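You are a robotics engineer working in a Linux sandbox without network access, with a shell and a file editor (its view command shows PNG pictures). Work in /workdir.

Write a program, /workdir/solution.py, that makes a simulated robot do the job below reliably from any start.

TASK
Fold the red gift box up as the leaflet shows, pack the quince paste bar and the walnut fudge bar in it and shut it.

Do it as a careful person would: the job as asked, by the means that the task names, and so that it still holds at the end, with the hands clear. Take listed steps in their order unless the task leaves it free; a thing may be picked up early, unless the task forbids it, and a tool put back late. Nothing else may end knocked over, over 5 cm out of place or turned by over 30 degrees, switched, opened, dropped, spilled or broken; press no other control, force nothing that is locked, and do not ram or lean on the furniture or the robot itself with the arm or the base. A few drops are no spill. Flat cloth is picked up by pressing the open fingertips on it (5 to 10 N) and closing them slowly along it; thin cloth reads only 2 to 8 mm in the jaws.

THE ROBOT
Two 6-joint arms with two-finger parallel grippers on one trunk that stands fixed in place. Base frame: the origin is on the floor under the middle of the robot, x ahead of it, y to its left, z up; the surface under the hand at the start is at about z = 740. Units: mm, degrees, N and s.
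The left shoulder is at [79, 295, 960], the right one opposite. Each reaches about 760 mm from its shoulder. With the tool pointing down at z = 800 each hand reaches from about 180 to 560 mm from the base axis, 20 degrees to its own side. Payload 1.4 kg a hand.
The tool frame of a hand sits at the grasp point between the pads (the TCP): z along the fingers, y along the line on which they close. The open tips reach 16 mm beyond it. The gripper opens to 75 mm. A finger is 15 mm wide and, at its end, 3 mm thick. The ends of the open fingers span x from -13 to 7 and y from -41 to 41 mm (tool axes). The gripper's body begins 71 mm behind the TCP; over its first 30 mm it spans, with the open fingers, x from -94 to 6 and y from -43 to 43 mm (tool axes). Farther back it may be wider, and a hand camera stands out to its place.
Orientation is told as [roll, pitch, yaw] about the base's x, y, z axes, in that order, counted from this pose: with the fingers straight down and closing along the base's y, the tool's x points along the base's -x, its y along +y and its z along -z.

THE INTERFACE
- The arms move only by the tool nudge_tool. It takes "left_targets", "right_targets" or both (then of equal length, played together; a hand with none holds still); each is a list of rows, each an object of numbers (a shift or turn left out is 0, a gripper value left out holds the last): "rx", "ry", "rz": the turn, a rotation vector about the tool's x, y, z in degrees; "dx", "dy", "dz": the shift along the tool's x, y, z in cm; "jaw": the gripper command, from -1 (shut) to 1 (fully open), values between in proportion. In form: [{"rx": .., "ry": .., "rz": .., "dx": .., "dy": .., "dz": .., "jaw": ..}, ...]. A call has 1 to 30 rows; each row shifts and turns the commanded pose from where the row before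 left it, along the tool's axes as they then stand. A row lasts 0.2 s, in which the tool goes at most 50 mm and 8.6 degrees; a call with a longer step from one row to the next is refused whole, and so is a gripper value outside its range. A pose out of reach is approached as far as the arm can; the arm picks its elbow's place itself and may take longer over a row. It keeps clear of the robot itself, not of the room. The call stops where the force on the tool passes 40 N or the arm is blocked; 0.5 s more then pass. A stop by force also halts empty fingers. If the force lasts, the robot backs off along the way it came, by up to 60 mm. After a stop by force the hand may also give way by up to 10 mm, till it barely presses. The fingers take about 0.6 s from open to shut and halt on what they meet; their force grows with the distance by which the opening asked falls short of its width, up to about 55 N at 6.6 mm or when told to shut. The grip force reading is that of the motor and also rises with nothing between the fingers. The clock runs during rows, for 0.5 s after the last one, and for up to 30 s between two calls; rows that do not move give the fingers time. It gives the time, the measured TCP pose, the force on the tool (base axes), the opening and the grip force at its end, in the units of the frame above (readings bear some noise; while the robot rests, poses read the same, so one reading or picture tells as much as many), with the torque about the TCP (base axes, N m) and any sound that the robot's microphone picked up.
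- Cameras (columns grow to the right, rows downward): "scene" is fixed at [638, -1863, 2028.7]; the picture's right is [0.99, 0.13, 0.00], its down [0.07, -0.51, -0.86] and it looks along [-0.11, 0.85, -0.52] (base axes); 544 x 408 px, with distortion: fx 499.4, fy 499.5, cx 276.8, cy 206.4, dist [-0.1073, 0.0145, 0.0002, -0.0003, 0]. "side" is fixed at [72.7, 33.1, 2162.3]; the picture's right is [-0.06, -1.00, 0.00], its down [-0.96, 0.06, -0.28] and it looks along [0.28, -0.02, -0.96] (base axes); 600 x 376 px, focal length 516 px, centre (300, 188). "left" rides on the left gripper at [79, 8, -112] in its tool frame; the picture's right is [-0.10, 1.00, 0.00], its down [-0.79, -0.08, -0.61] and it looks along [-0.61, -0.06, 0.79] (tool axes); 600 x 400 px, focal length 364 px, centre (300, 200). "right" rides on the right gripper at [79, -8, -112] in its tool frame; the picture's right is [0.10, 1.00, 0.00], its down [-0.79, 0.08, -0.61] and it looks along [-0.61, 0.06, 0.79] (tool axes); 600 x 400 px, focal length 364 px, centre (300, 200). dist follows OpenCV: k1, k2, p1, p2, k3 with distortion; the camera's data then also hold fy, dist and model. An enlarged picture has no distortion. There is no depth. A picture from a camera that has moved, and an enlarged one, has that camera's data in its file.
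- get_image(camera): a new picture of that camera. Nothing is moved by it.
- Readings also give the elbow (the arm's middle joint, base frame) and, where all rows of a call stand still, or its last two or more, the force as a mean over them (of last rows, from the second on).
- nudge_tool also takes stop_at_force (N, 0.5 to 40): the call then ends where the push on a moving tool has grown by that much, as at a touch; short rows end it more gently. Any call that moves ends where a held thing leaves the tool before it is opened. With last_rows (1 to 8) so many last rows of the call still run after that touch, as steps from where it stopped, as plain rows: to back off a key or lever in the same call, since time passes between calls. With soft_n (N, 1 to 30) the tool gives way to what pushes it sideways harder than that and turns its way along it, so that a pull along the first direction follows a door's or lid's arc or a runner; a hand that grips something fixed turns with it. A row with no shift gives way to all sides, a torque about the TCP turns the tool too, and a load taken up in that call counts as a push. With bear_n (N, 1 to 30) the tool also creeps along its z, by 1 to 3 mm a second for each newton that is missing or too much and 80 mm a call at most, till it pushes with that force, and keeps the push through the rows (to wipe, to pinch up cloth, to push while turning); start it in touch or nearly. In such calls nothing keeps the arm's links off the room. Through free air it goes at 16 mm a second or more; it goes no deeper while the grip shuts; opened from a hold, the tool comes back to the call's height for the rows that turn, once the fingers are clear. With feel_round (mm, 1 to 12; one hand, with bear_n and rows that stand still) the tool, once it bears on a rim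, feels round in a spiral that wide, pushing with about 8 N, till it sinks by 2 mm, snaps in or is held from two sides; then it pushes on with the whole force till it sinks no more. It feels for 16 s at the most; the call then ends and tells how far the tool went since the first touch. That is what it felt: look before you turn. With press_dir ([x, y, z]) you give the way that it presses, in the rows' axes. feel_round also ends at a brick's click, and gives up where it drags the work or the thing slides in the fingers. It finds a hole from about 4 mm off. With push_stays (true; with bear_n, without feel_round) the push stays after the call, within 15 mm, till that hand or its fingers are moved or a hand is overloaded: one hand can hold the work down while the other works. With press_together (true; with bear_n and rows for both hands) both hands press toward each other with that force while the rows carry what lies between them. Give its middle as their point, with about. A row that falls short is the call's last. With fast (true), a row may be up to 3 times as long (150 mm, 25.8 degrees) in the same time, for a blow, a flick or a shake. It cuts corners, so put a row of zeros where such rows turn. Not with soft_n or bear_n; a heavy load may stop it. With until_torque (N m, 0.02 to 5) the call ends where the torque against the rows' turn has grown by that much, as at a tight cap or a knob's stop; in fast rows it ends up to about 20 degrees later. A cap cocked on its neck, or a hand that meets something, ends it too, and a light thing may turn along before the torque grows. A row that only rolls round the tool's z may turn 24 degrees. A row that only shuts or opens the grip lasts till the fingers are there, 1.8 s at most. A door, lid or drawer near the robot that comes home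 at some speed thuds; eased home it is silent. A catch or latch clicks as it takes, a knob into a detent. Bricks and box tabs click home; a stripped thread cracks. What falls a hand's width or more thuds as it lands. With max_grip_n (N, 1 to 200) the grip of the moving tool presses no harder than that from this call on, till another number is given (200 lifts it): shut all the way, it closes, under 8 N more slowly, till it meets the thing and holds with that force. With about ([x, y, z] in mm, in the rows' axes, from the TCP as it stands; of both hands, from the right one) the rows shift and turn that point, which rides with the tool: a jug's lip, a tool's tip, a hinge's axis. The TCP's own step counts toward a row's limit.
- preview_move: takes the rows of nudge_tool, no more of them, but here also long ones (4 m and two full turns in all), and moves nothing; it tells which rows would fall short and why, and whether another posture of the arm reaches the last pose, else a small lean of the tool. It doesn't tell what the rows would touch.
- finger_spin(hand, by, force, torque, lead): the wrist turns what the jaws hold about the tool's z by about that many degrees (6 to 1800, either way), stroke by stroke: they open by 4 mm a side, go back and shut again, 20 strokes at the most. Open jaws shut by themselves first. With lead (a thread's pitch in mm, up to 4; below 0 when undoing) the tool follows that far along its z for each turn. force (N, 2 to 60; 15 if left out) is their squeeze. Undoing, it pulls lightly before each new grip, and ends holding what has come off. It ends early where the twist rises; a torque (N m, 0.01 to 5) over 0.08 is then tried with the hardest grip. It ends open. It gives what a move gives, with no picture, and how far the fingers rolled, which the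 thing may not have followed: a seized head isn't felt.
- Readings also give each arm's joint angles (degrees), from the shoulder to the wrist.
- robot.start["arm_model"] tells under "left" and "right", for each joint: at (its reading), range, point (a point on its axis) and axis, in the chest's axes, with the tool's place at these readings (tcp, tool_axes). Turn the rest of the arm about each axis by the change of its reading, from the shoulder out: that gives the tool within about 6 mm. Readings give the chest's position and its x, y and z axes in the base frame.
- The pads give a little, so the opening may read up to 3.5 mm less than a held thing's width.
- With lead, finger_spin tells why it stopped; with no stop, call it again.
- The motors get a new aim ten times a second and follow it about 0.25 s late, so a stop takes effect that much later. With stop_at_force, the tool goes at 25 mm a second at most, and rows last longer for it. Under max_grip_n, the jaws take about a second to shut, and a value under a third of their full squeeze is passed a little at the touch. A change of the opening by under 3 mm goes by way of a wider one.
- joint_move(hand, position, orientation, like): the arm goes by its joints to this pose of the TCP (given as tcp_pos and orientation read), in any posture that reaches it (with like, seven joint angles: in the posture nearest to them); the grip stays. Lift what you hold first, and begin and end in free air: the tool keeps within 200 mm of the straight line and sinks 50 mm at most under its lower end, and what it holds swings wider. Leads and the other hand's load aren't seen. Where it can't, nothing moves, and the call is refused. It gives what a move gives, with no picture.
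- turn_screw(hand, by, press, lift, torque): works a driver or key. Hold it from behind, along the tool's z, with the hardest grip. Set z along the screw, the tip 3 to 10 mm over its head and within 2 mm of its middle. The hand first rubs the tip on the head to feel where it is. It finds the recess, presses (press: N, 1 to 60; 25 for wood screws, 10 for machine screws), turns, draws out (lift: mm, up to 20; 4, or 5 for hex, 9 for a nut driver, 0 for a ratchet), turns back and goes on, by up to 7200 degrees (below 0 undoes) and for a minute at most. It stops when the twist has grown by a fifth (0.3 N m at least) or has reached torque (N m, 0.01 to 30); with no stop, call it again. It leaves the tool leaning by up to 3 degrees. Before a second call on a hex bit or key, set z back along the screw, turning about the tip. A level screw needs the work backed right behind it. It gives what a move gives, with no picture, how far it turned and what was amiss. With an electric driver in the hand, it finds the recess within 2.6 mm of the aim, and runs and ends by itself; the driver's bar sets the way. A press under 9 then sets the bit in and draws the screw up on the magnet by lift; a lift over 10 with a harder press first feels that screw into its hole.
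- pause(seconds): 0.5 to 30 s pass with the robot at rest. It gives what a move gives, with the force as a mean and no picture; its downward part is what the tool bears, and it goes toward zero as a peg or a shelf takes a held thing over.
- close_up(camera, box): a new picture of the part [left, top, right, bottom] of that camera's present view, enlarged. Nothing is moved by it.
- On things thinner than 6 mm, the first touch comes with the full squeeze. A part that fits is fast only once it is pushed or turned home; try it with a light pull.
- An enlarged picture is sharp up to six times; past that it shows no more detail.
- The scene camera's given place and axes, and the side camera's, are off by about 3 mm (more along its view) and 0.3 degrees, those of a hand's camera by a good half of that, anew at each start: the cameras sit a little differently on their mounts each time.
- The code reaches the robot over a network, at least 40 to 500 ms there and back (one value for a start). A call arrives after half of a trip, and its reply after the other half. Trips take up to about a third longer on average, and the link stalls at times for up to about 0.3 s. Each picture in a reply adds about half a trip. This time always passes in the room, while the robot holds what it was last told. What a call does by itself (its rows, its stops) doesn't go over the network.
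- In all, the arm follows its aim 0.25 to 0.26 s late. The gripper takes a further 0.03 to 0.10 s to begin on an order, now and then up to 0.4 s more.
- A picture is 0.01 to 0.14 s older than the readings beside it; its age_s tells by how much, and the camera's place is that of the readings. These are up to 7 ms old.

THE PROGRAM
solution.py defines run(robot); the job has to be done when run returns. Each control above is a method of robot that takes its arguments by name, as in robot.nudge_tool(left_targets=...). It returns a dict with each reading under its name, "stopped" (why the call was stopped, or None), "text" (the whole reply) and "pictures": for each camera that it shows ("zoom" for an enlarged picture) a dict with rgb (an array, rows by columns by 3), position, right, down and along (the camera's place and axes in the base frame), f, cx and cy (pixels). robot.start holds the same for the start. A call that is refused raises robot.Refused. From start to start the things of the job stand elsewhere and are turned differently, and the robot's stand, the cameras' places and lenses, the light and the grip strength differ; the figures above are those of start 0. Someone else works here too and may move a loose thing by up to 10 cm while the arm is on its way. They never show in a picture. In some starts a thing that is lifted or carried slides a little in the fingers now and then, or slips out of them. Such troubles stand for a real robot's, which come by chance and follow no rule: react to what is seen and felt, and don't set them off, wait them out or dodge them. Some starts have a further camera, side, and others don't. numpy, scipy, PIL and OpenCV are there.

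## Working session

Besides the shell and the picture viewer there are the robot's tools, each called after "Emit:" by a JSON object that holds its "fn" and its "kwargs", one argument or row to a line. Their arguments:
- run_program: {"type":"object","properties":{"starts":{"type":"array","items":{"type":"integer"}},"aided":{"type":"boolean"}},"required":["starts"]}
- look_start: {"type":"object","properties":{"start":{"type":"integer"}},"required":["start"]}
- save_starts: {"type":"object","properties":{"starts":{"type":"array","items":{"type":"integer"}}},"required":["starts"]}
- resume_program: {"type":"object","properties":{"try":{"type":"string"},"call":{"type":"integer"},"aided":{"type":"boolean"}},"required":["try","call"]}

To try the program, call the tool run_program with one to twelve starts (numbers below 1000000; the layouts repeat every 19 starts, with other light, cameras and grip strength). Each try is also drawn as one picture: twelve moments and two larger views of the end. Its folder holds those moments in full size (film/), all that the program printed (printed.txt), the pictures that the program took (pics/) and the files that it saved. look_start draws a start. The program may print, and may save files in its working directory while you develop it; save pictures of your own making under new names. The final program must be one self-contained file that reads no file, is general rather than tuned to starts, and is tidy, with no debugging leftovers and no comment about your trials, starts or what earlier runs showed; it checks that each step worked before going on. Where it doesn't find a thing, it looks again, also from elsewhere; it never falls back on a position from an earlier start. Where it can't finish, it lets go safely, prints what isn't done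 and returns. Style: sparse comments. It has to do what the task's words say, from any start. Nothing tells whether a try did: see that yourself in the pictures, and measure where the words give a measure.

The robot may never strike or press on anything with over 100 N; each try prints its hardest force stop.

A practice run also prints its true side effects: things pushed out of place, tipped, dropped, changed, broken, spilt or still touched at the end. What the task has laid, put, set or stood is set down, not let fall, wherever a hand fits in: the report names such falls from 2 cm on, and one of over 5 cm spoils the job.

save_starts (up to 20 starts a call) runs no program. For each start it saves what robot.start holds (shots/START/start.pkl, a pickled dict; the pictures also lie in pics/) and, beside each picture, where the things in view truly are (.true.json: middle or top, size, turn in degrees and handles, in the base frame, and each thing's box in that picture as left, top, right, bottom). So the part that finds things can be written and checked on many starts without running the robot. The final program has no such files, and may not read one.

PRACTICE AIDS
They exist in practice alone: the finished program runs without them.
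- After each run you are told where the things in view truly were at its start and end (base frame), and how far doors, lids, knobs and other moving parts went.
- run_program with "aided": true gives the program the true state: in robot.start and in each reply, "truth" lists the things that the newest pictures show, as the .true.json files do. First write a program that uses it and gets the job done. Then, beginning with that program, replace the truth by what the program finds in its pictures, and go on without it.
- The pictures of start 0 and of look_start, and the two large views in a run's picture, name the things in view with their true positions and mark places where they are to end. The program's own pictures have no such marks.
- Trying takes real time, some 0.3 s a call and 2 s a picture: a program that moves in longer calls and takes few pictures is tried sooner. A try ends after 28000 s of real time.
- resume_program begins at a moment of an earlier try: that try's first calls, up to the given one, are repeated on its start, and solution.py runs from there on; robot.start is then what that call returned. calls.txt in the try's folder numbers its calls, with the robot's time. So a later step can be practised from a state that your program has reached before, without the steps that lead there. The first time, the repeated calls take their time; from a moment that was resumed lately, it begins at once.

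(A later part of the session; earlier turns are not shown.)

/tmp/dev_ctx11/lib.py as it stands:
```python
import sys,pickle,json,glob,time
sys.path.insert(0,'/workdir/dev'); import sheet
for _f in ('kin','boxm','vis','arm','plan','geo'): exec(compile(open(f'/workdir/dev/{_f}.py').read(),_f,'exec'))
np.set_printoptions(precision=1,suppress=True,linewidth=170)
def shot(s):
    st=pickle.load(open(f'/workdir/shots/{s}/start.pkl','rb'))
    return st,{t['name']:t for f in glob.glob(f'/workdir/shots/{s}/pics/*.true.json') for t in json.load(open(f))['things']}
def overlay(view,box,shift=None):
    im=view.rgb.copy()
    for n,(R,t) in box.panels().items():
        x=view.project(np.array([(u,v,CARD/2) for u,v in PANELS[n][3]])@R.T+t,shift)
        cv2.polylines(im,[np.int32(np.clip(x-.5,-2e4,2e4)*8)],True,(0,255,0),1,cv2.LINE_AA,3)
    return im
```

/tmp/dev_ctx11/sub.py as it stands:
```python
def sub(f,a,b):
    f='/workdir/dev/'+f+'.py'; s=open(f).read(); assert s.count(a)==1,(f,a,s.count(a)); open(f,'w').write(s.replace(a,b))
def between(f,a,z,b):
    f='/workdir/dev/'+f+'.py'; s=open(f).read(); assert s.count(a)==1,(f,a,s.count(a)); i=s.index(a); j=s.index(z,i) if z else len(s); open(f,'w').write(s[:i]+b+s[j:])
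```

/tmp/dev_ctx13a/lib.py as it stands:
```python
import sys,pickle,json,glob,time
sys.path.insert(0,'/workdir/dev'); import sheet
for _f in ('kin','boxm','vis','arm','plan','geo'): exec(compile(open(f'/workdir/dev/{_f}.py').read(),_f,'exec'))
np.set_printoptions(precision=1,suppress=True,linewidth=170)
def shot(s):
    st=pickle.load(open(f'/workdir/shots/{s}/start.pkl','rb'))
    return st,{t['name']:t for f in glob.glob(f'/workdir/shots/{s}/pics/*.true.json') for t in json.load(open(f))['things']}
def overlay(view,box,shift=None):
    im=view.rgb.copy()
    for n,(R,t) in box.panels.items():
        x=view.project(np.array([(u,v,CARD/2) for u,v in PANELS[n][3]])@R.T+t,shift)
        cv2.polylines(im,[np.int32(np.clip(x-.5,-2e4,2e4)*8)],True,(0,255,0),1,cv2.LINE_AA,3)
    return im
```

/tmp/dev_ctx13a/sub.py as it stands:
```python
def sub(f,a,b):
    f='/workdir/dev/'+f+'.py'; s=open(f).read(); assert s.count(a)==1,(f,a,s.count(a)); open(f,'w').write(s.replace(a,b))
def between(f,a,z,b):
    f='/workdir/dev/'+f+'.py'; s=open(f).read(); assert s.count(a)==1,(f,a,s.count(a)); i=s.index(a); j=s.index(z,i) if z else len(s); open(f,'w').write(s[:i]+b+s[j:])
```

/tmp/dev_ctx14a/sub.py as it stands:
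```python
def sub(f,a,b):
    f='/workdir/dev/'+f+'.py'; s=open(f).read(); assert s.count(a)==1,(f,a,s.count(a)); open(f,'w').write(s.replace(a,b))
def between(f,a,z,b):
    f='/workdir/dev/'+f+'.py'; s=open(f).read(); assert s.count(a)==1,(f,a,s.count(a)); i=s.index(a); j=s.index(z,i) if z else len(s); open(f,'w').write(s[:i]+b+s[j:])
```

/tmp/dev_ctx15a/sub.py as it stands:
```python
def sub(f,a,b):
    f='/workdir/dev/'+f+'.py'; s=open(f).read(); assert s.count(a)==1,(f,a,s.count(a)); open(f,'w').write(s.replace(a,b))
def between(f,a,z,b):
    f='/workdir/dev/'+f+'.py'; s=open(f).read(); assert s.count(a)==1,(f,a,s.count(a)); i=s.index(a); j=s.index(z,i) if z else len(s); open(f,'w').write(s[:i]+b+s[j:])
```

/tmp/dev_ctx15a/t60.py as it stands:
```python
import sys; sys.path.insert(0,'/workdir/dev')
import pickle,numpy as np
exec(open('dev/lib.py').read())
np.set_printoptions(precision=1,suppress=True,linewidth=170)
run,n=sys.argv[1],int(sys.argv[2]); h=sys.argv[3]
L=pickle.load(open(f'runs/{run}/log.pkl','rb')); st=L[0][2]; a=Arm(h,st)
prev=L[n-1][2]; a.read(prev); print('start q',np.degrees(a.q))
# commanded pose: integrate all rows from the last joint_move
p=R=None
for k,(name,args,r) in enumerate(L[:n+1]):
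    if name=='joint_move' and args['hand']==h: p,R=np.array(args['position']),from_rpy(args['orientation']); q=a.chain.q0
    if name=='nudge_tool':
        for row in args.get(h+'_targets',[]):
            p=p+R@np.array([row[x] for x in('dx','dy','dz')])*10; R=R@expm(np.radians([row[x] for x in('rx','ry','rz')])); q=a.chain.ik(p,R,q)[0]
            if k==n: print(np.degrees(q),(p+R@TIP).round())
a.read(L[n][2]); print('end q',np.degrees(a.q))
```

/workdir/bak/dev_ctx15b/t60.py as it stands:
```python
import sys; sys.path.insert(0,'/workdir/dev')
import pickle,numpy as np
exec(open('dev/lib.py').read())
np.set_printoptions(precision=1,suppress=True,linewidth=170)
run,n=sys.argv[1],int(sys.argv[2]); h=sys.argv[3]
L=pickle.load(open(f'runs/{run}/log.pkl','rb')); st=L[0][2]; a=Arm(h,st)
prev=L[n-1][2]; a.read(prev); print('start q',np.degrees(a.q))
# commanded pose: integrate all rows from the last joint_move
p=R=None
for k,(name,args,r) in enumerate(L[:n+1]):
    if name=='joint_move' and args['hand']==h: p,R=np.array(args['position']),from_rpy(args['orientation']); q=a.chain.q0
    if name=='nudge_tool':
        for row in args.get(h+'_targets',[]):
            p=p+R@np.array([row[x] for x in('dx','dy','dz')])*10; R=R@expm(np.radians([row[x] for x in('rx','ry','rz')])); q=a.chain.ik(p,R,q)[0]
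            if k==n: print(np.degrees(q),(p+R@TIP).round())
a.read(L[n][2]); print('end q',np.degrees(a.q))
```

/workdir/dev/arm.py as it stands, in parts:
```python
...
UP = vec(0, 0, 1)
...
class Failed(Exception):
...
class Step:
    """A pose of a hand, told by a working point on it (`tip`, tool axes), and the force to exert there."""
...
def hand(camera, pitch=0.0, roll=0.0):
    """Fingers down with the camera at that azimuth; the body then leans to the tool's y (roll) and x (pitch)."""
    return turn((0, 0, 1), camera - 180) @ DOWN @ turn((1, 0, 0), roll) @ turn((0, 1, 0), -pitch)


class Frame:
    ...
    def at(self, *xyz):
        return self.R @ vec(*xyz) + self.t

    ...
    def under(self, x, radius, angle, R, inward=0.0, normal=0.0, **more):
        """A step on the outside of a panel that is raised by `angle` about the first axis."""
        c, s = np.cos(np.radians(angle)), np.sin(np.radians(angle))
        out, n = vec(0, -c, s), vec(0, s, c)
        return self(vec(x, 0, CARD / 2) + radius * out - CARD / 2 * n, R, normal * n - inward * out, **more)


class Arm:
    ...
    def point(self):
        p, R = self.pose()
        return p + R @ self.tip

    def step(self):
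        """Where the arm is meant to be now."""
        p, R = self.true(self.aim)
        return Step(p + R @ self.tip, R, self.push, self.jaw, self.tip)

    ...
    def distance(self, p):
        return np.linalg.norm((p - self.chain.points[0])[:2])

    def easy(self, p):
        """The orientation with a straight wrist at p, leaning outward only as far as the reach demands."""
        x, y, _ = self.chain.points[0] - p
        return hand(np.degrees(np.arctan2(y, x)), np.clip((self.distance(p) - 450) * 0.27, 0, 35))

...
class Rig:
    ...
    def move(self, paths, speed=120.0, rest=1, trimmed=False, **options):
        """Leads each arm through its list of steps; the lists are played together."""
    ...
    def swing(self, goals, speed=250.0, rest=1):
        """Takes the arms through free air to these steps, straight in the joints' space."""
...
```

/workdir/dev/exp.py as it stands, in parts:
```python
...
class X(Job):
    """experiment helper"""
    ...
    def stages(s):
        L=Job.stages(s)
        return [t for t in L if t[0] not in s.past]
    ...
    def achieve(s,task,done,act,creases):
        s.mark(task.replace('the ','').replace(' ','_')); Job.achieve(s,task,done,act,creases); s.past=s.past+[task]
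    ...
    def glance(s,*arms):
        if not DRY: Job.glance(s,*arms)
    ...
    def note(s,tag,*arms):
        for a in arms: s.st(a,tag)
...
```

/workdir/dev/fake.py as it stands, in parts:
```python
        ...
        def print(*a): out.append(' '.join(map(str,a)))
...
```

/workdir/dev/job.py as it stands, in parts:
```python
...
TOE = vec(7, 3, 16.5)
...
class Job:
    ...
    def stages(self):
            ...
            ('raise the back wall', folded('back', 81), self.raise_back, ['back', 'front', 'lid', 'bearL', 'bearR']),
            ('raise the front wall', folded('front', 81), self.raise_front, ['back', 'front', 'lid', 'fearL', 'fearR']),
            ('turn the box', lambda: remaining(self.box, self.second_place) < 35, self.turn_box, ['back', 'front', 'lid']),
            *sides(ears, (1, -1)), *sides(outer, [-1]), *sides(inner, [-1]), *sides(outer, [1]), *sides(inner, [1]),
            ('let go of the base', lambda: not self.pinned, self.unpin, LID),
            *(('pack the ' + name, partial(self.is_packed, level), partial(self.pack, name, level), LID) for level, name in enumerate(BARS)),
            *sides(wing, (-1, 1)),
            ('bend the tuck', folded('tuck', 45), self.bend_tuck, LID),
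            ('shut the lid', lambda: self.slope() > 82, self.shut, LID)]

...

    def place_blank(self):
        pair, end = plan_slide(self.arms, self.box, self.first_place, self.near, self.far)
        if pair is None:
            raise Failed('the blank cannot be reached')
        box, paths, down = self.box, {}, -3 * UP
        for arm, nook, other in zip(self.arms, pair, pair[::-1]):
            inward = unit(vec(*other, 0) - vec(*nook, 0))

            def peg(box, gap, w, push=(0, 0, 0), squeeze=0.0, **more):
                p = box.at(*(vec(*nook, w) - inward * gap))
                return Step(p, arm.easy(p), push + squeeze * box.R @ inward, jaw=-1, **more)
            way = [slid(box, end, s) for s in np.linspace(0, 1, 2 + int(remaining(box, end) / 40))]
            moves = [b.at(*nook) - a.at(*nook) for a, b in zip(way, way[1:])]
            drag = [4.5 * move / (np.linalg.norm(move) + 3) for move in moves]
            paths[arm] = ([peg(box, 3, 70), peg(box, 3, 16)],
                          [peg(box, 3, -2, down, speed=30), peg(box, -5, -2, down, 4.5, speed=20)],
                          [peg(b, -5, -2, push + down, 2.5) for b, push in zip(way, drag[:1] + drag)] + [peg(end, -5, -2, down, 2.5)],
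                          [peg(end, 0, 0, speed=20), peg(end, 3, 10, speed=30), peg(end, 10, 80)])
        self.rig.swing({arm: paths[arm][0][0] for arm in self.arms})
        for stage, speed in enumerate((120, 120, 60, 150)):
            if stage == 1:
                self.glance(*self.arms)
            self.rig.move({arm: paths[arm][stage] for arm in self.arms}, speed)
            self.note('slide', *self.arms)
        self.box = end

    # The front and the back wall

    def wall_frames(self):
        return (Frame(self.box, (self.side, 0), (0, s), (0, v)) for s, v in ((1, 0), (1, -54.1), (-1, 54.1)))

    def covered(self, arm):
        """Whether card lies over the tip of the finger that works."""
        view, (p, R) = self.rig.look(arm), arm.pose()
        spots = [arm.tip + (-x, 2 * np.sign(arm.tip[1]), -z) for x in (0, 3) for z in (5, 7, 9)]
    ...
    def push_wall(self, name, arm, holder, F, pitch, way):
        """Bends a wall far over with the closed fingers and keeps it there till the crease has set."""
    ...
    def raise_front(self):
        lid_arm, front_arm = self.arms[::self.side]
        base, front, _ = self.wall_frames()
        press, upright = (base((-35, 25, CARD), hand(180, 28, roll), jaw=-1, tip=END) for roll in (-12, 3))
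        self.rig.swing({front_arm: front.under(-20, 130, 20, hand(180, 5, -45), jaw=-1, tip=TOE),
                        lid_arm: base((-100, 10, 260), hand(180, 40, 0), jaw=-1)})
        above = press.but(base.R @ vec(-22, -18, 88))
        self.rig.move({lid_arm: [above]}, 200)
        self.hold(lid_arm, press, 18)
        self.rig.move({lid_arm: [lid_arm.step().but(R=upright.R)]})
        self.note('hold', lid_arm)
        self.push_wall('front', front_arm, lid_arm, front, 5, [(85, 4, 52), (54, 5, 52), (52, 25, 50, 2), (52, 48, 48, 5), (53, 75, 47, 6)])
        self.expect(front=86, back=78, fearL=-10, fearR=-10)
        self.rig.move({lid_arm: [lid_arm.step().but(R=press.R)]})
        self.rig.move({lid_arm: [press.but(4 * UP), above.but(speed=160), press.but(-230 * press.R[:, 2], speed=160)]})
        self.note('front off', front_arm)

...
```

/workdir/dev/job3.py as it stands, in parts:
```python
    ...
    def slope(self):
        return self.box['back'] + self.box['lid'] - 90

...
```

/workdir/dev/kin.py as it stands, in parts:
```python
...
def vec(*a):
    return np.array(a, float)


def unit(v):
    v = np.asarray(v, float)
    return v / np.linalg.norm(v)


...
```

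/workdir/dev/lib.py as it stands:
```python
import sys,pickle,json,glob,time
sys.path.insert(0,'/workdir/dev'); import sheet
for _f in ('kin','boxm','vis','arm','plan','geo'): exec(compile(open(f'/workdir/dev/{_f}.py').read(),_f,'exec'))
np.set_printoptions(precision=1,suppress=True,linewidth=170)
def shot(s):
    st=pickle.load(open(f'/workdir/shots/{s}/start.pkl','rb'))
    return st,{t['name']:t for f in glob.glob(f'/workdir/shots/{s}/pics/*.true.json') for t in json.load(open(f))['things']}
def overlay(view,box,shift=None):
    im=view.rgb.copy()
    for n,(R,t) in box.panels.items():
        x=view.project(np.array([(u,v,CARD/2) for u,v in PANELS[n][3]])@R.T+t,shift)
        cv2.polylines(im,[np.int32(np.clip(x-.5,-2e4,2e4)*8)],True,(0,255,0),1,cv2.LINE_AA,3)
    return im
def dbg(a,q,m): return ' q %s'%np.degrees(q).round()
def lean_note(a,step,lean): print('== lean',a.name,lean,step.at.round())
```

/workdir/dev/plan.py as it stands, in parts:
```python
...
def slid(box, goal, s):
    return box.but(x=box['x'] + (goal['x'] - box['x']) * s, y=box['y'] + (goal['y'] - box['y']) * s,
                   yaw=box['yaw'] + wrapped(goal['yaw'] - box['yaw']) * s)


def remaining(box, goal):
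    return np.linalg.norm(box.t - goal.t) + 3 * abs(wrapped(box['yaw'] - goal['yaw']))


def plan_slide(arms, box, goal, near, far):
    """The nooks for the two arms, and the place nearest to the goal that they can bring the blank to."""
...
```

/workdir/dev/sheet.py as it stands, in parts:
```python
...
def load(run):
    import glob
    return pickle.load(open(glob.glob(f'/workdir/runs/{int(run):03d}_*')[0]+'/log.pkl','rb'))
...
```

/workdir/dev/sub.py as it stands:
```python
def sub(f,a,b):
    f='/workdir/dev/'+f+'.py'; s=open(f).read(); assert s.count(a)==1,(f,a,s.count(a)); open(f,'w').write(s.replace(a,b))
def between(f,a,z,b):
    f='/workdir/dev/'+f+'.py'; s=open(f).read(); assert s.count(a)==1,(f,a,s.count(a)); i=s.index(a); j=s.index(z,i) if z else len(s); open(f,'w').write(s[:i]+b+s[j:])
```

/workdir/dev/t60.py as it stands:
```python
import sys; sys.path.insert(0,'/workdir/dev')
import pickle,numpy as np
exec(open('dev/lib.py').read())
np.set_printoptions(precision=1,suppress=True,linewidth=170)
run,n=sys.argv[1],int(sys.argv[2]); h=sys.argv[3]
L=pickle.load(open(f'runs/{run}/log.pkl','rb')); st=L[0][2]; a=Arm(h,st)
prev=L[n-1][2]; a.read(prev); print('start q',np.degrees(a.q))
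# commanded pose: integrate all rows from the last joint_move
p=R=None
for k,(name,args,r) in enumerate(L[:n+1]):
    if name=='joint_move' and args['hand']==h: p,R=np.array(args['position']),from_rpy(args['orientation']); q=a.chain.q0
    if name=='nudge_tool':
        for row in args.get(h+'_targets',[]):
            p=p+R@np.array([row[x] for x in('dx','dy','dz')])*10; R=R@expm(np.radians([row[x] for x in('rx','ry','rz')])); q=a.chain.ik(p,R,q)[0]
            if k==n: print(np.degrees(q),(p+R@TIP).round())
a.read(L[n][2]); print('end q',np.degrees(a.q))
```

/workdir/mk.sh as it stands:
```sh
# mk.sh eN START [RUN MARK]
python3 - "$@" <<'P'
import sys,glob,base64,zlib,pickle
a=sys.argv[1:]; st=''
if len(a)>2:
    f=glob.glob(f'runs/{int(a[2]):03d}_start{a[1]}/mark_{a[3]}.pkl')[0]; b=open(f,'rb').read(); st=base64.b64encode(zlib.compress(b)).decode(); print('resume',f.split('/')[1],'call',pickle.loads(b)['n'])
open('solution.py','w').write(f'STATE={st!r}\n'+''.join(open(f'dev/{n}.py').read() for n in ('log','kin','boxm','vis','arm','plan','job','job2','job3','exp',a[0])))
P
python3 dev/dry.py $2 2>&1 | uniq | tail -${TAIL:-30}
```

```bash
cd /workdir; for f in runs/0[789]*/printed.txt; do grep -E "^(off|gathered|in) l " $f | awk -v f=$(echo $f | cut -d/ -f2) '{s=$1; for(i=1;i<=NF;i++) if($i~/^(lid|tuck)=/ || ($1=="off" && $i~/^(front|wing.)=/)) s=s" "$i; o=o" | "s} END{if(o) print f,o}'; done | cut -c1-170; grep -h "walnut fudge" -m1 /dev/null; python3 - <<'P'
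import pickle
L=pickle.load(open('/workdir/runs/090_start41/log.pkl','rb'))
for n in range(335,341):
    print(n,L[n][0],L[n][2].get('time_s'),[(t['name'][-9:],t['now']) for t in L[n][2].get('truth',[]) if 'now' in t and t['name'].endswith(('lid','flap','front wall'))])
P
```

```text
070_start17  | off front=83 wingL=89 lid=86 tuck=92 wingR=90 | off front=83 wingL=89 lid=86 tuck=92 wingR=90 | off front=83 wingL=89 lid=86 tuck=92 wingR=90
071_start17  | in lid=47 tuck=70 | off front=84 wingL=89 lid=29 tuck=70 wingR=90
072_start17  | in lid=70 tuck=115
073_start17  | in lid=71 tuck=114 | off front=83 wingL=89 lid=93 tuck=84 wingR=90
074_start17  | off front=83 wingL=89 lid=93 tuck=84 wingR=90 | off front=83 wingL=89 lid=93 tuck=84 wingR=90
077_start0  | off front=77 lid=1.2 wingL=12
083_start14  | in lid=72 tuck=110 | off front=86 wingL=91 lid=91 wingR=89 tuck=88
083_start26  | in tuck=64 lid=82 | off tuck=-4 wingL=89 wingR=89 front=86 lid=62 | in tuck=-11 lid=92 | off tuck=9 wingL=89 wingR=89 front=85 lid=66 | in tuck=-9 lid=91 |
083_start27  | in lid=75 tuck=103 | off wingR=91 lid=91 tuck=88 wingL=90 front=85
084_start20  | gathered lid=15 tuck=129 | in lid=71 tuck=119
085_start24  | gathered lid=9 tuck=130 | in lid=67 tuck=118 | off front=85 wingR=89 wingL=91 lid=91 tuck=88
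085_start32  | gathered lid=14 tuck=131 | in lid=67 tuck=126 | off wingL=89 front=86 lid=92 tuck=88 wingR=90
085_start34  | gathered lid=12 tuck=134 | in lid=64 tuck=130 | off front=88 wingL=89 wingR=89 lid=90 tuck=90
085_start56  | gathered lid=13 tuck=126 | in lid=71 tuck=118 | off wingL=89 front=85 lid=91 tuck=88 wingR=90
090_start41  | gathered lid=14 tuck=131 | in lid=65 tuck=128 | off front=84 wingR=90 lid=87 wingL=89 tuck=92
090_start42  | gathered lid=20 tuck=128 | in lid=74 tuck=119 | off wingL=90 lid=92 front=84 tuck=88 wingR=90
090_start48  | gathered lid=12 tuck=132 | in lid=65 tuck=122 | off front=86 wingL=90 lid=91 tuck=88 wingR=89
090_start50  | gathered lid=17 tuck=130 | in lid=71 tuck=118 | off front=85 wingL=89 lid=91 wingR=89 tuck=88
090_start54  | gathered lid=12 tuck=129 | in lid=71 tuck=113 | off front=87 wingR=91 wingL=91 lid=92 tuck=88
090_start55  | gathered lid=15 tuck=127 | in lid=72 tuck=112 | off front=83 wingL=90 lid=91 tuck=88 wingR=89
335 nudge_tool 814.0 [('ront wall', 84.5), ('tuck flap', 88.2), ('t box lid', 91.4)]
336 pause 826.8 [('ront wall', 84.5), ('tuck flap', 88.0), ('t box lid', 91.5)]
337 nudge_tool 830.1 [('t box lid', 87.1), ('tuck flap', 91.7), ('ront wall', 84.5)]
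338 nudge_tool 832.4 []
339 get_image None []
340 get_image None []
```

```bash
cd /workdir; python3 dev/t60.py 090_start47 66 right | tail -3; python3 dev/t60.py 090_start47 67 right; python3 - <<'P'
import pickle
L=pickle.load(open('/workdir/runs/090_start47/log.pkl','rb'))
for n in (63,66,67): r=L[n][2]; print(r['right_tcp_pos'],r['right_wrist_force'],r['right_wrist_torque'])
P
for f in runs/0{85,90}*/printed.txt; do echo $(echo $f | cut -d/ -f2) $(sed -n '/MARK lay_blank/,/MARK raise_back/p' $f | grep "^see" | awk '{print $6","$7","$8}' | head -4); done
```

```text
start q [21.1 62.7 60.  51.  90.2  2.4]
[22.3 64.8 59.6 49.4 89.2  2.7] [ 502. -114.  724.]
[21.3 61.9 60.9 44.1 89.1  2.8] [ 530. -111.  743.]
[20.7 61.3 62.1 41.  89.   2.8] [ 540. -112.  743.]
[20.5 60.9 63.3 37.9 88.9  2.9] [ 549. -112.  743.]
[20.2 60.5 64.5 34.7 88.8  2.9] [ 558. -110.  743.]
[20.6 61.1 65.3 38.  87.8  3.1] [ 534. -112.  732.]
[20.6 61.1 65.3 38.  87.8  3.1] [ 534. -112.  732.]
end q [20.6 60.2 64.7 46.4 90.   2.5]
[509.0, -131.7, 771.7] [0.0, 1.3, 1.4] [0.01, 0.05, 0.01]
[503.9, -127.2, 755.9] [3.3, -4.6, 9.1] [0.0, 0.02, -0.02]
[506.2, -130.3, 756.3] [0.8, 0.3, 8.2] [-0.16, 0.15, 0.03]
085_start22 397,15,-161 397,14,-161 400,22,-163 405,28,-165
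085_start23 432,-36,-12
085_start24 425,46,-155 425,46,-155 436,36,-167
085_start28
085_start30
085_start32 379,-38,-24 379,-38,-24 426,-36,-11
085_start34 381,26,-162 382,25,-162 418,32,-169
085_start56 410,-32,-13
090_start41 423,32,-163
090_start42 429,-36,-13
090_start47 377,-25,-14 375,-26,-12 377,-24,-12 376,-22,-11
090_start48 367,-17,-19 367,-17,-19 373,-19,-17 373,-19,-17
090_start49 392,-19,-16 423,-38,-9
090_start50 449,32,-141 440,43,-166
090_start54 376,24,-162 376,23,-162 398,29,-165
090_start55 427,-32,-12Traceback (most recent call last):
  File "/workdir/dev/t60.py", line 7, in <module>
    prev=L[n-1][2]; a.read(prev); print('start q',np.degrees(a.q))
                    ~~~~~~^^^^^^
  File "arm", line 90, in read
KeyError: 'right_joint angles'
```

```bash
cd /workdir; python3 - <<'P'
import sys; sys.path.insert(0,'/workdir/dev')
from sub import *
between('job',"    def place_blank(self):","    # The front and the back wall",
'''    def place_blank(self):
        """Slides the blank along with a fingertip in each of two nooks."""
        box = self.box
        pair, end = plan_slide(self.arms, box, self.first_place, self.near, self.far)
        if pair is None:
            raise Failed('the blank cannot be reached')
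        nooks, relief = dict(zip(self.arms, pair)), dict.fromkeys(self.arms, 0.0)

        def peg(arm, box, gap, w, push=(0, 0, 0), squeeze=0.0, speed=None):
            inward = arm.sign * unit(vec(*pair[1], 0) - vec(*pair[0], 0))
            p = box.at(*(vec(*nooks[arm], w) - inward * gap))
            return Step(p, arm.easy(p), push + squeeze * box.R @ inward, jaw=-1, speed=speed)
        self.rig.swing({arm: peg(arm, box, 3, 70) for arm in nooks})
        self.rig.move({arm: [peg(arm, box, 3, 16)] for arm in nooks})
        self.glance(*nooks)
        self.rig.move({arm: [peg(arm, box, 3, -2, -3 * UP), peg(arm, box, -5, -2, -3 * UP, 4.5, 20)] for arm in nooks}, 30)
        self.note('caged', *nooks)
        way = [slid(box, end, s) for s in np.linspace(0, 1, 3 + int(remaining(box, end) / 40))]
        for last, box in zip(way, way[1:]):
            ahead = {arm: move / (np.linalg.norm(move) + 2) for arm, nook in nooks.items() for move in [box.at(*nook) - last.at(*nook)]}
            # Friction draws a lagging fingertip harder onto the table, so it is relieved till it catches up.
            for _ in range(4):
                self.rig.move({arm: [peg(arm, box, -5, -2, 4.5 * ahead[arm] + (relief[arm] - 3) * UP, 2.5)] for arm in nooks}, 60)
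                lags = {arm: (arm.step().at - arm.point()) @ ahead[arm] for arm in nooks}
                self.note('slide %.1f %.1f' % tuple(relief.values()), *nooks)
                relief = {arm: np.clip(relief[arm] + (lags[arm] - 6) / 7, 0, 9) for arm in nooks}
                if max(lags.values()) < 13:
                    break
        self.rig.move({arm: [peg(arm, end, -5, -2, -3 * UP, 2.5), peg(arm, end, 0, 0, speed=20), peg(arm, end, 3, 10, speed=30),
                             peg(arm, end, 10, 80)] for arm in nooks}, 150)
        self.box = end

''')
sub('job',"""        self.push_wall('front', front_arm, lid_arm, front, 5, [(85, 4, 52), (54, 5, 52), (52, 25, 50, 2), (52, 48, 48, 5), (53, 75, 47, 6)])
""","""        self.rig.move({front_arm: [front.under(-20, radius, angle, hand(180, 5, -52), jaw=-1, tip=TOE, speed=speed)
                                   for radius, angle, speed in ((90, 8, 70), (76, 4.5, 30), (55, 6, 18), (52, 16, 18))]})
        self.note('wedged', front_arm)
        self.push_wall('front', front_arm, lid_arm, front, 5, [(52, 25, 50, 2), (52, 48, 48, 5), (53, 75, 47, 6)])
""")
sub('job',"self.slope() > 82, self.shut","self.slope() > 85, self.shut")
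P
cat > dev/e39.py <<'P'
def go(robot):
    s=X(robot); s.achieve(*s.stages()[0])
P
TAIL=4 sh mk.sh e39 47 90 lay_blank_ready; ls shots | tr '\n' ' '
```

```text
resume 090_start47 call 51
  File "/workdir/dev/dry.py", line 4, in <module>
    st=pickle.load(open(f'shots/{sys.argv[1]}/start.pkl','rb'))
                   ~~~~^^^^^^^^^^^^^^^^^^^^^^^^^^^^^^^^^^^^^^^
FileNotFoundError: [Errno 2] No such file or directory: 'shots/47/start.pkl'
0 1 10 1000 11 12 13 14 15 16 17 18 19 2 20 21 22 23 24 25 26 27 28 29 3 30 31 32 33 34 35 36 37 4 5 6 7 8 9 
```

```bash
cd /workdir; sed -i 's|python3 dev/dry.py \$2|python3 dev/dry.py $(($2 % 19))|' mk.sh; TAIL=4 sh mk.sh e39 47 90 lay_blank_ready
```

```text
resume 090_start47 call 51
sim time 24.699999999999967
```

Emit:
{"fn": "resume_program", "kwargs": {
  "try": "090_start47",
  "call": 51,
  "aided": true
}}

```text
start 47: the program ran to its end; ended at 146 s after 25 calls; force stops 0; side effects: none; picture: runs/091_start47/film.png
truly, at the start (base frame, mm): red gift box middle [361.0, 122.0, 741.0], turned -64.0 degrees; quince paste bar middle [380.0, 521.0, 749.0], turned 173.0 degrees; red gift box inside top [365.0, 123.0, 743.0], turned -64.0 degrees; walnut fudge bar middle [328.0, -154.0, 749.0], turned -80.0 degrees; red gift box left inner wall middle [278.0, 295.0, 741.0], turned to 0.0 degrees (shut 90.0, open 0.0); red gift box left wall top middle [293.0, 263.0, 741.0], turned to 0.0 degrees (shut 90.0, open 0.0); red gift box left outer wall middle [309.0, 230.0, 741.0], turned to -0.0 degrees (shut 90.0, open 0.0); red gift box right front ear middle [332.0, -13.0, 741.0], turned to -0.0 degrees (shut 90.0, open 0.0); red gift box front wall middle [284.0, 84.0, 741.0], turned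 to 0.0 degrees (shut 90.0, open 0.0); red gift box left front ear middle [237.0, 182.0, 741.0], turned to -0.0 degrees (shut 90.0, open 0.0); red gift box left back ear middle [391.0, 257.0, 741.0], turned to 0.0 degrees (shut 90.0, open 0.0); red gift box right outer wall middle [414.0, 13.0, 741.0], turned to -0.0 degrees (shut 90.0, open 0.0); red gift box right wall top middle [430.0, -20.0, 741.0], turned to 0.0 degrees (shut 90.0, open 0.0); red gift box left lid wing middle [472.0, 287.0, 741.0], turned to 0.0 degrees (shut 90.0, open 0.0); red gift box right inner wall middle [445.0, -51.0, 741.0], turned to 0.0 degrees (shut 90.0, open 0.0); red gift box back wall middle [439.0, 159.0, 741.0], turned to -0.0 degrees (shut 90.0, open 0.0)
truly, at the end (base frame, mm): red gift box middle [399.0, -41.0, 742.0], turned -9.0 degrees; quince paste bar middle [380.0, 521.0, 749.0], turned 173.0 degrees; red gift box inside top [400.0, -37.0, 743.0], turned -9.0 degrees; walnut fudge bar middle [330.0, -382.0, 749.0], turned 162.0 degrees; red gift box left lid wing middle [328.0, 145.0, 742.0], turned to 0.0 degrees (shut 90.0, open 0.0); red gift box left front ear middle [278.0, -107.0, 742.0], turned to 0.0 degrees (shut 90.0, open 0.0); red gift box front wall middle [385.0, -126.0, 742.0], turned to 0.0 degrees (shut 90.0, open 0.0); red gift box tuck flap middle [441.0, 208.0, 742.0], turned to 0.1 degrees (shut 90.0, open 0.0); red gift box lid middle [427.0, 128.0, 742.0], turned to 0.0 degrees (shut 90.0, open 0.0); red gift box left back ear middle [306.0, 61.0, 742.0], turned to 0.0 degrees (shut 90.0, open 0.0); red gift box left outer wall middle [280.0, -21.0, 742.0], turned to 0.0 degrees (shut 90.0, open 0.0); red gift box right front ear middle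 [492.0, -143.0, 742.0], turned to 0.0 degrees (shut 90.0, open 0.0); red gift box left wall top middle [244.0, -15.0, 742.0], turned to 0.0 degrees (shut 90.0, open 0.0); red gift box back wall middle [413.0, 45.0, 742.0], turned to -0.0 degrees (shut 90.0, open 0.0); red gift box left inner wall middle [209.0, -9.0, 742.0], turned to 0.0 degrees (shut 90.0, open 0.0); red gift box right lid wing middle [527.0, 112.0, 742.0], turned to 0.0 degrees (shut 90.0, open 0.0)
truly, parts that move: red gift box left inner wall turns from 90 (shut) to 0 (open) degrees: 0 at the start, 0 to 0 on the way, 0 at the end; red gift box left wall top turns from 90 (shut) to 0 (open) degrees: 0 at the start, 0 to 0 on the way, 0 at the end; red gift box left outer wall turns from 90 (shut) to 0 (open) degrees: -0 at the start, -0 to -0 on the way, 0 at the end; red gift box right front ear turns from 90 (shut) to 0 (open) degrees: -0 at the start, -0 to -0 on the way, 0 at the end; red gift box front wall turns from 90 (shut) to 0 (open) degrees: 0 at the start, 0 to 0 on the way, 0 at the end; red gift box left front ear turns from 90 (shut) to 0 (open) degrees: -0 at the start, -0 to -0 on the way, 0 at the end; red gift box left back ear turns from 90 (shut) to 0 (open) degrees: 0 at the start, 0 to 0 on the way, 0 at the end; red gift box right outer wall turns from 90 (shut) to 0 (open) degrees: -0 at the start, -0 to 0.7 on the way, -0 at the end
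-5 1) w0.0 |  box 379,103,742 -57 0
slide 3.1 0.0 l 60 tip (-94 214 2) err (-8 -4 -4) F (-1 4 3) w0.0 |  box 378,89,742 -54 0
slide 3.1 0.0 r 60 tip (145 -61 0) err (-15 -6 -2) F (-1 -4 1) w0.0 |  box 378,89,742 -54 0
slide 3.1 0.0 l 61 tip (-95 214 2) err (-13 -15 -4) F (2 9 3) w0.0 |  box 384,83,742 -52 0
slide 3.1 0.0 r 61 tip (154 -59 0) err (-14 -5 -2) F (-1 -6 1) w0.0 |  box 384,83,742 -52 0
slide 4.5 0.0 l 62 tip (-94 215 3) err (-13 -12 -5) F (1 7 0) w0.0 |  box 384,80,742 -51 0
slide 4.5 0.0 r 62 tip (151 -60 0) err (-14 -4 -2) F (0 -7 1) w0.0 |  box 384,80,742 -51 0
slide 5.6 0.0 l 63 tip (-94 215 2) err (-5 1 -4) F (2 5 0) w0.0 |  box 377,74,742 -49 0
slide 5.6 0.0 r 63 tip (150 -60 0) err (-15 0 -2) F (-1 -6 1) w0.0 |  box 377,74,742 -49 0
slide 4.9 0.0 l 64 tip (-95 216 2) err (-10 -6 -4) F (2 7 3) w0.0 |  box 386,61,742 -45 0
slide 4.9 0.0 r 64 tip (150 -59 -1) err (-15 -1 -1) F (-1 -5 1) w0.0 |  box 386,61,742 -45 0
slide 5.2 0.0 l 65 tip (-94 218 2) err (-10 0 -4) F (1 3 0) w0.0 |  box 388,41,742 -39 0
slide 5.2 0.0 r 65 tip (148 -58 -1) err (-14 3 -1) F (-3 -8 1) w0.0 |  box 388,41,742 -39 0
slide 4.7 0.0 l 66 tip (-94 218 1) err (-7 -2 -3) F (2 7 2) w0.0 |  box 385,31,742 -36 0
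slide 4.7 0.0 r 66 tip (149 -57 -1) err (-3 9 -1) F (1 3 3) w0.0 |  box 385,31,742 -36 0
slide 4.5 0.0 l 67 tip (-93 222 1) err (-8 -2 -3) F (3 7 2) w0.0 | outerR=0.5 box 391,12,742 -30 0
slide 4.5 0.0 r 67 tip (147 -56 0) err (-3 9 -2) F (2 4 2) w0.0 | outerR=0.5 box 391,12,742 -30 0
slide 4.3 0.0 l 68 tip (-91 223 1) err (-10 -1 -3) F (3 7 1) w0.0 |  box 399,-6,741 -24 0
slide 4.3 0.0 r 68 tip (144 -54 0) err (-3 7 -2) F (4 4 3) w0.0 |  box 399,-6,741 -24 0
slide 4.1 0.0 l 69 tip (-90 226 0) err (13 6 -2) F (0 5 0) w0.0 |  box 387,-22,742 -17 0
slide 4.1 0.0 r 69 tip (146 -54 0) err (11 9 -2) F (3 3 6) w0.0 |  box 387,-22,742 -17 0
slide 1.7 0.5 l 70 tip (-89 227 0) err (21 2 -2) F (2 4 3) w0.0 | outerR=0.6 box 384,-35,742 -12 0
slide 1.7 0.5 r 70 tip (146 -54 0) err (21 8 -2) F (1 2 5) w0.0 | outerR=0.6 box 384,-35,742 -12 0
slide 0.0 2.3 l 71 tip (-91 226 0) err (21 4 -2) F (2 4 4) w0.0 | outerR=0.7 box 385,-36,742 -12 0
slide 0.0 2.3 r 71 tip (148 -52 1) err (18 7 -3) F (2 2 4) w0.0 | outerR=0.7 box 385,-36,742 -12 0
slide 0.0 3.7 l 72 tip (-91 228 0) err (21 9 -2) F (3 2 4) w0.0 |  box 397,-42,742 -9 0
slide 0.0 3.7 r 72 tip (157 -46 4) err (-6 -4 -6) F (2 2 -1) w0.0 |  box 397,-42,742 -9 0
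see 76 sh 0.80/527 at 391 -37 -8 d -8 4 0.6 
real time 36.8 calls 76
```

```bash
cd /workdir; python3 - <<'P'
import sys; sys.path.insert(0,'/workdir/dev')
from sub import *
between('job',"            ahead = {arm: move /","        self.rig.move({arm: [peg(arm, end, -5",
'''            drag = {arm: 4.5 * move / (np.linalg.norm(move) + 2) for arm, nook in nooks.items() for move in [box.at(*nook) - last.at(*nook)]}
            # On the way out, friction draws a lagging fingertip harder onto the table; it is relieved till it catches up.
            for _ in range(5):
                self.rig.move({arm: [peg(arm, box, -5, -2, drag[arm] + (relief[arm] - 3) * UP, 2.5)] for arm in nooks}, 60)
                lags = {arm: arm.distance(arm.step().at) - arm.distance(arm.point()) for arm in nooks}
                self.note('slide %.1f %.1f' % tuple(relief.values()), *nooks)
                relief = {arm: np.clip(relief[arm] + (lags[arm] - 5) / 8, 0, 9) for arm in nooks}
                if max(lags.values()) < 12:
                    break
''')
P
TAIL=4 sh mk.sh e39 47 90 lay_blank_ready
```

```text
resume 090_start47 call 51
sim time 24.699999999999967
```

Emit:
{"fn": "resume_program", "kwargs": {
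  "try": "090_start47",
  "call": 51,
  "aided": true
}}

```text
start 47: the program ran to its end; ended at 141 s after 21 calls; force stops 0; side effects: none; picture: runs/092_start47/film.png
truly, at the start (base frame, mm): red gift box middle [361.0, 122.0, 741.0], turned -64.0 degrees; quince paste bar middle [380.0, 521.0, 749.0], turned 173.0 degrees; red gift box inside top [365.0, 123.0, 743.0], turned -64.0 degrees; walnut fudge bar middle [328.0, -154.0, 749.0], turned -80.0 degrees; red gift box left inner wall middle [278.0, 295.0, 741.0], turned to 0.0 degrees (shut 90.0, open 0.0); red gift box left wall top middle [293.0, 263.0, 741.0], turned to 0.0 degrees (shut 90.0, open 0.0); red gift box left outer wall middle [309.0, 230.0, 741.0], turned to -0.0 degrees (shut 90.0, open 0.0); red gift box right front ear middle [332.0, -13.0, 741.0], turned to -0.0 degrees (shut 90.0, open 0.0); red gift box front wall middle [284.0, 84.0, 741.0], turned to 0.0 degrees (shut 90.0, open 0.0); red gift box left front ear middle [237.0, 182.0, 741.0], turned to -0.0 degrees (shut 90.0, open 0.0); red gift box left back ear middle [391.0, 257.0, 741.0], turned to 0.0 degrees (shut 90.0, open 0.0); red gift box right outer wall middle [414.0, 13.0, 741.0], turned to -0.0 degrees (shut 90.0, open 0.0); red gift box right wall top middle [430.0, -20.0, 741.0], turned to 0.0 degrees (shut 90.0, open 0.0); red gift box left lid wing middle [472.0, 287.0, 741.0], turned to 0.0 degrees (shut 90.0, open 0.0); red gift box right inner wall middle [445.0, -51.0, 741.0], turned to 0.0 degrees (shut 90.0, open 0.0); red gift box back wall middle [439.0, 159.0, 741.0], turned to -0.0 degrees (shut 90.0, open 0.0)
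truly, at the end (base frame, mm): red gift box middle [406.0, -33.0, 742.0], turned -13.0 degrees; quince paste bar middle [380.0, 521.0, 749.0], turned 173.0 degrees; red gift box inside top [407.0, -29.0, 743.0], turned -13.0 degrees; walnut fudge bar middle [330.0, -382.0, 749.0], turned 162.0 degrees; red gift box left lid wing middle [346.0, 156.0, 742.0], turned to 0.0 degrees (shut 90.0, open 0.0); red gift box front wall middle [387.0, -117.0, 742.0], turned to 0.0 degrees (shut 90.0, open 0.0); red gift box left front ear middle [281.0, -92.0, 742.0], turned to 0.0 degrees (shut 90.0, open 0.0); red gift box tuck flap middle [462.0, 213.0, 742.0], turned to 0.1 degrees (shut 90.0, open 0.0); red gift box left back ear middle [319.0, 74.0, 742.0], turned to 0.0 degrees (shut 90.0, open 0.0); red gift box lid middle [444.0, 134.0, 742.0], turned to 0.0 degrees (shut 90.0, open 0.0); red gift box left outer wall middle [288.0, -7.0, 742.0], turned to 0.0 degrees (shut 90.0, open 0.0); red gift box right front ear middle [493.0, -140.0, 742.0], turned to 0.0 degrees (shut 90.0, open 0.0); red gift box back wall middle [425.0, 51.0, 742.0], turned to -0.0 degrees (shut 90.0, open 0.0); red gift box left wall top middle [253.0, 1.0, 742.0], turned to 0.0 degrees (shut 90.0, open 0.0); red gift box left inner wall middle [219.0, 9.0, 742.0], turned to 0.0 degrees (shut 90.0, open 0.0); red gift box right lid wing middle [542.0, 112.0, 742.0], turned to 0.1 degrees (shut 90.0, open 0.0)
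truly, parts that move: red gift box left inner wall turns from 90 (shut) to 0 (open) degrees: 0 at the start, 0 to 0 on the way, 0 at the end; red gift box left wall top turns from 90 (shut) to 0 (open) degrees: 0 at the start, 0 to 0 on the way, 0 at the end; red gift box left outer wall turns from 90 (shut) to 0 (open) degrees: -0 at the start, -0 to -0 on the way, 0 at the end; red gift box right front ear turns from 90 (shut) to 0 (open) degrees: -0 at the start, -0 to 0.1 on the way, 0 at the end; red gift box front wall turns from 90 (shut) to 0 (open) degrees: 0 at the start, 0 to 0 on the way, 0 at the end; red gift box left front ear turns from 90 (shut) to 0 (open) degrees: -0 at the start, -0 to -0 on the way, 0 at the end; red gift box left back ear turns from 90 (shut) to 0 (open) degrees: 0 at the start, 0 to 0 on the way, 0 at the end; red gift box right outer wall turns from 90 (shut) to 0 (open) degrees: -0 at the start, -0 to 0.2 on the way, 0 at the end
MARK lay_blank_ready 51 t 0.0 real 0
glance 55 0 gain 0 of 174704
caged l 56 tip (-95 212 1) err (0 2 -3) F (-5 -1 5) w0.0 |  box 362,121,741 -64 0
caged r 56 tip (129 -67 0) err (6 0 -2) F (2 -6 1) w0.0 |  box 362,121,741 -64 0
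slide 0.0 0.0 l 57 tip (-94 214 2) err (-4 -8 -4) F (1 6 7) w0.0 |  box 374,109,742 -59 0
slide 0.0 0.0 r 57 tip (146 -66 -1) err (-12 -6 -1) F (0 -6 1) w0.0 |  box 374,109,742 -59 0
slide 0.0 0.0 l 58 tip (-91 215 2) err (-9 -15 -4) F (0 6 4) w0.0 |  box 379,101,741 -56 0
slide 0.0 0.0 r 58 tip (156 -63 0) err (-14 -7 -2) F (0 -7 1) w0.0 |  box 379,101,741 -56 0
slide 0.0 0.0 l 59 tip (-92 214 1) err (-14 -26 -3) F (2 9 6) w0.0 |  box 385,94,742 -54 0
slide 0.0 0.0 r 59 tip (164 -60 0) err (-13 -6 -2) F (-1 -6 1) w0.0 |  box 385,94,742 -54 0
slide 0.0 0.0 l 60 tip (-92 214 2) err (-21 -27 -4) F (3 9 6) w0.0 |  box 393,76,741 -49 0
slide 0.0 0.0 r 60 tip (159 -62 0) err (-14 -4 -2) F (-2 -6 2) w0.0 |  box 393,76,741 -49 0
slide 0.0 0.0 l 61 tip (-97 215 1) err (-24 -18 -3) F (2 7 5) w0.0 |  box 399,50,742 -43 0
slide 0.0 0.0 r 61 tip (148 -59 0) err (-12 -1 -2) F (-3 -6 2) w0.0 |  box 399,50,742 -43 0
slide 0.0 0.0 l 62 tip (-96 214 1) err (-10 -5 -3) F (-2 4 2) w0.0 | wingL=0.5 box 392,34,742 -36 0
slide 0.0 0.0 r 62 tip (144 -59 -1) err (-1 5 -1) F (3 5 3) w0.0 | wingL=0.5 box 392,34,742 -36 0
slide 0.0 0.0 l 63 tip (-96 214 0) err (0 -4 -2) F (1 8 5) w0.0 |  box 384,24,742 -32 0
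slide 0.0 0.0 r 63 tip (146 -57 -1) err (12 9 -1) F (1 5 3) w0.0 |  box 384,24,742 -32 0
slide 0.0 1.1 l 64 tip (-94 215 0) err (1 -2 -2) F (0 5 4) w0.0 |  box 384,22,742 -31 0
slide 0.0 1.1 r 64 tip (146 -57 -1) err (10 8 -1) F (-2 -2 3) w0.0 |  box 384,22,742 -31 0
slide 0.0 2.1 l 65 tip (-96 215 0) err (1 0 -2) F (1 7 6) w0.0 |  box 385,20,742 -31 0
slide 0.0 2.1 r 65 tip (146 -56 0) err (9 8 -2) F (-2 0 -1) w0.0 |  box 385,20,742 -31 0
slide 0.0 2.8 l 66 tip (-95 216 0) err (-3 -2 -2) F (4 7 4) w0.0 |  box 395,3,742 -25 0
slide 0.0 2.8 r 66 tip (146 -55 0) err (3 4 -2) F (2 3 0) w0.0 |  box 395,3,742 -25 0
slide 0.0 2.9 l 67 tip (-95 218 0) err (-6 1 -2) F (4 4 5) w0.0 |  box 409,-18,742 -18 0
slide 0.0 2.9 r 67 tip (148 -50 1) err (-10 -3 -3) F (5 4 0) w0.0 |  box 409,-18,742 -18 0
slide 0.0 1.1 l 68 tip (-96 219 -1) err (3 2 -1) F (4 5 5) w0.0 |  box 406,-33,742 -13 0
slide 0.0 1.1 r 68 tip (150 -50 1) err (-3 0 -3) F (4 3 3) w0.0 |  box 406,-33,742 -13 0
see 72 sh 0.80/549 at 398 -29 -12 d -8 4 1.3 
real time 37.4 calls 72
```

```bash
cd /workdir; TAIL=4 sh mk.sh e39 49 90 raise_front_wall
```

```text
resume 090_start49 call 122
sim time 39.40000000000003
```

Emit:
{"fn": "resume_program", "kwargs": {
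  "try": "090_start49",
  "call": 122,
  "aided": true
}}

```text
start 49: the program ran to its end; ended at 478 s after 106 calls; force stops 1, the hardest at 40 N; side effects: quince paste bar was let fall 2 cm into its place; picture: runs/093_start49/film.png
truly, at the start (base frame, mm): red gift box middle [420.0, 75.0, 741.0], turned -59.0 degrees; quince paste bar middle [486.0, 343.0, 749.0], turned -61.0 degrees; red gift box inside top [423.0, 77.0, 743.0], turned -59.0 degrees; walnut fudge bar middle [338.0, -223.0, 749.0], turned 87.0 degrees; red gift box left inner wall middle [321.0, 240.0, 741.0], turned to 0.0 degrees (shut 90.0, open 0.0); red gift box left wall top middle [339.0, 210.0, 741.0], turned to 0.0 degrees (shut 90.0, open 0.0); red gift box left outer wall middle [358.0, 179.0, 741.0], turned to -0.0 degrees (shut 90.0, open 0.0); red gift box left back ear middle [437.0, 212.0, 741.0], turned to 0.0 degrees (shut 90.0, open 0.0); red gift box right front ear middle [402.0, -62.0, 741.0], turned to -0.0 degrees (shut 90.0, open 0.0); red gift box front wall middle [346.0, 31.0, 741.0], turned to 0.0 degrees (shut 90.0, open 0.0); red gift box left lid wing middle [515.0, 250.0, 741.0], turned to 0.0 degrees (shut 90.0, open 0.0); red gift box left front ear middle [291.0, 125.0, 741.0], turned to -0.0 degrees (shut 90.0, open 0.0); red gift box right outer wall middle [482.0, -29.0, 741.0], turned to -0.0 degrees (shut 90.0, open 0.0); red gift box right wall top middle [500.0, -59.0, 741.0], turned to 0.0 degrees (shut 90.0, open 0.0); red gift box back wall middle [494.0, 120.0, 741.0], turned to -0.0 degrees (shut 90.0, open 0.0); red gift box right inner wall middle [518.0, -90.0, 741.0], turned to 0.0 degrees (shut 90.0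, open 0.0)
truly, at the end (base frame, mm): red gift box middle [402.0, 56.0, 742.0], turned -48.0 degrees; quince paste bar middle [480.0, 343.0, 749.0], turned -62.0 degrees; red gift box inside top [405.0, 59.0, 743.0], turned -48.0 degrees; walnut fudge bar middle [347.0, -399.0, 749.0], turned -20.0 degrees; red gift box right front ear middle [412.0, -82.0, 741.0], turned to -0.0 degrees (shut 90.0, open 0.0); red gift box left back ear middle [392.0, 194.0, 742.0], turned to 0.0 degrees (shut 90.0, open 0.0); red gift box left inner wall middle [273.0, 199.0, 742.0], turned to -0.0 degrees (shut 90.0, open 0.0); red gift box front wall middle [338.0, -2.0, 742.0], turned to -0.0 degrees (shut 90.0, open 0.0); red gift box left lid wing middle [462.0, 246.0, 742.0], turned to 0.0 degrees (shut 90.0, open 0.0); red gift box left wall top middle [297.0, 172.0, 742.0], turned to -0.0 degrees (shut 90.0, open 0.0); red gift box left outer wall middle [321.0, 146.0, 742.0], turned to -0.0 degrees (shut 90.0, open 0.0); red gift box right outer wall middle [483.0, -34.0, 742.0], turned to 0.1 degrees (shut 90.0, open 0.0); red gift box right wall top middle [507.0, -61.0, 742.0], turned to -0.1 degrees (shut 90.0, open 0.0); red gift box right inner wall middle [531.0, -87.0, 742.0], turned to -0.1 degrees (shut 90.0, open 0.0); red gift box left front ear middle [266.0, 80.0, 742.0], turned to 0.0 degrees (shut 90.0, open 0.0); red gift box back wall middle [466.0, 114.0, 742.0], turned to 0.0 degrees (shut 90.0, open 0.0)
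truly, parts that move: red gift box left inner wall turns from 90 (shut) to 0 (open) degrees: 0 at the start, 0 to 0 on the way, -0 at the end; red gift box left wall top turns from 90 (shut) to 0 (open) degrees: 0 at the start, 0 to 0 on the way, -0 at the end; red gift box left outer wall turns from 90 (shut) to 0 (open) degrees: -0 at the start, -0 to -0 on the way, -0 at the end; red gift box left back ear turns from 90 (shut) to 0 (open) degrees: 0 at the start, 0 to 0 on the way, 0 at the end; red gift box right front ear turns from 90 (shut) to 0 (open) degrees: -0 at the start, -0 to -0 on the way, -0 at the end; red gift box front wall turns from 90 (shut) to 0 (open) degrees: 0 at the start, 0 to 0.1 on the way, -0 at the end; red gift box left lid wing turns from 90 (shut) to 0 (open) degrees: 0 at the start, 0 to 0 on the way, 0 at the end; red gift box left front ear turns from 90 (shut) to 0 (open) degrees: -0 at the start, -0 to -0 on the way, 0 at the end
5) lid=-4(-4) fearL=-17(-17) fearR=82(+82)
see 138 sh 0.09/40 at 437 150 57 d 35 94 105.3 back=88(+88) front=-5(-5) lid=-3(-3) fearL=-19(-19) fearR=78(+78)
see 141 sh 0.07/26 at 407 148 71 d 5 92 118.6 back=88(+88) front=21(+21) lid=-2(-2) fearL=-20(-20) fearR=13(+13)
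see 144 sh 0.83/514 at 400 56 -48 d -2 -0 -0.2 back=2(+2) front=0(+0) lid=-4(-4) fearL=-1(-1) fearR=1(+1)
see 147 sh 0.81/584 at 400 54 -48 d -2 -2 -0.1 back=2(+2) front=-0(-0) lid=-3 fearL=0(+0) fearR=-1(-1)
Starting over: the right hand cannot reach [255. -49. 785.] miss 0 q [  48.   49.  175. -104.   98.   95.] low 54
see 156 sh 0.82/589 at 399 55 -48 d -3 -1 -0.1 back=2(+2) front=-0(-0) lid=-3 fearL=0(+0) fearR=0(+0)
Starting over: the right hand cannot reach [254. -49. 785.] miss 0 q [  49.   49.  175. -104.   99.   95.] low 54
see 165 sh 0.82/589 at 399 54 -48 d -3 -2 -0.1 back=2(+2) front=-0(-0) lid=-3 fearL=-0(-0) fearR=0(+0)
Starting over: the right hand cannot reach [254. -49. 785.] miss 0 q [  48.   49.  175. -104.   98.   95.] low 54
see 174 sh 0.82/590 at 399 54 -48 d -3 -2 -0.1 back=2(+2) front=-0(-0) lid=-3 fearL=0(+0) fearR=0(+0)
Starting over: the right hand cannot reach [254. -49. 785.] miss 0 q [  48.   49.  175. -104.   98.   95.] low 54
see 183 sh 0.83/590 at 399 54 -48 d -3 -2 -0.1 back=2(+2) front=-0(-0) lid=-3 fearL=-0(-0) fearR=0(+0)
Starting over: the right hand cannot reach [254. -49. 785.] miss 0 q [  49.   49.  175. -104.   99.   95.] low 54
see 192 sh 0.84/598 at 399 54 -48 d -3 -2 -0.1 back=2(+2) front=-0(-0) lid=-3 fearL=-0(-0) fearR=0(+0)
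Starting over: the right hand cannot reach [254. -49. 785.] miss 0 q [  49.   49.  175. -104.   99.   95.] low 54
see 201 sh 0.84/602 at 399 55 -48 d -3 -1 -0.1 back=1(+1) front=-1(-1) lid=-3 fearL=-0(-0) fearR=0(+0)
Starting over: the right hand cannot reach [254. -49. 785.] miss 0 q [  49.   49.  175. -104.   99.   95.] low 54
see 210 sh 0.85/603 at 399 54 -48 d -3 -2 -0.1 back=1(+1) front=-1(-1) lid=-2 fearL=-1(-1) fearR=0(+0)
Starting over: the right hand cannot reach [254. -49. 785.] miss 0 q [  49.   49.  175. -104.   98.   95.] low 54
see 219 sh 0.87/624 at 399 54 -48 d -3 -2 -0.1 back=0(+0) front=-1(-1) lid=-1 fearL=-1(-1) fearR=-0(-0)
Starting over: the right hand cannot reach [254. -49. 785.] miss 0 q [  49.   49.  175. -104.   98.   95.] low 54
see 228 sh 0.87/629 at 399 54 -48 d -3 -2 -0.1 back=-0(-0) front=-1(-1) lid=-0 fearL=-0(-0) fearR=0(+0)
== NOT DONE could not raise the front wall
real time 258.5 calls 228
```

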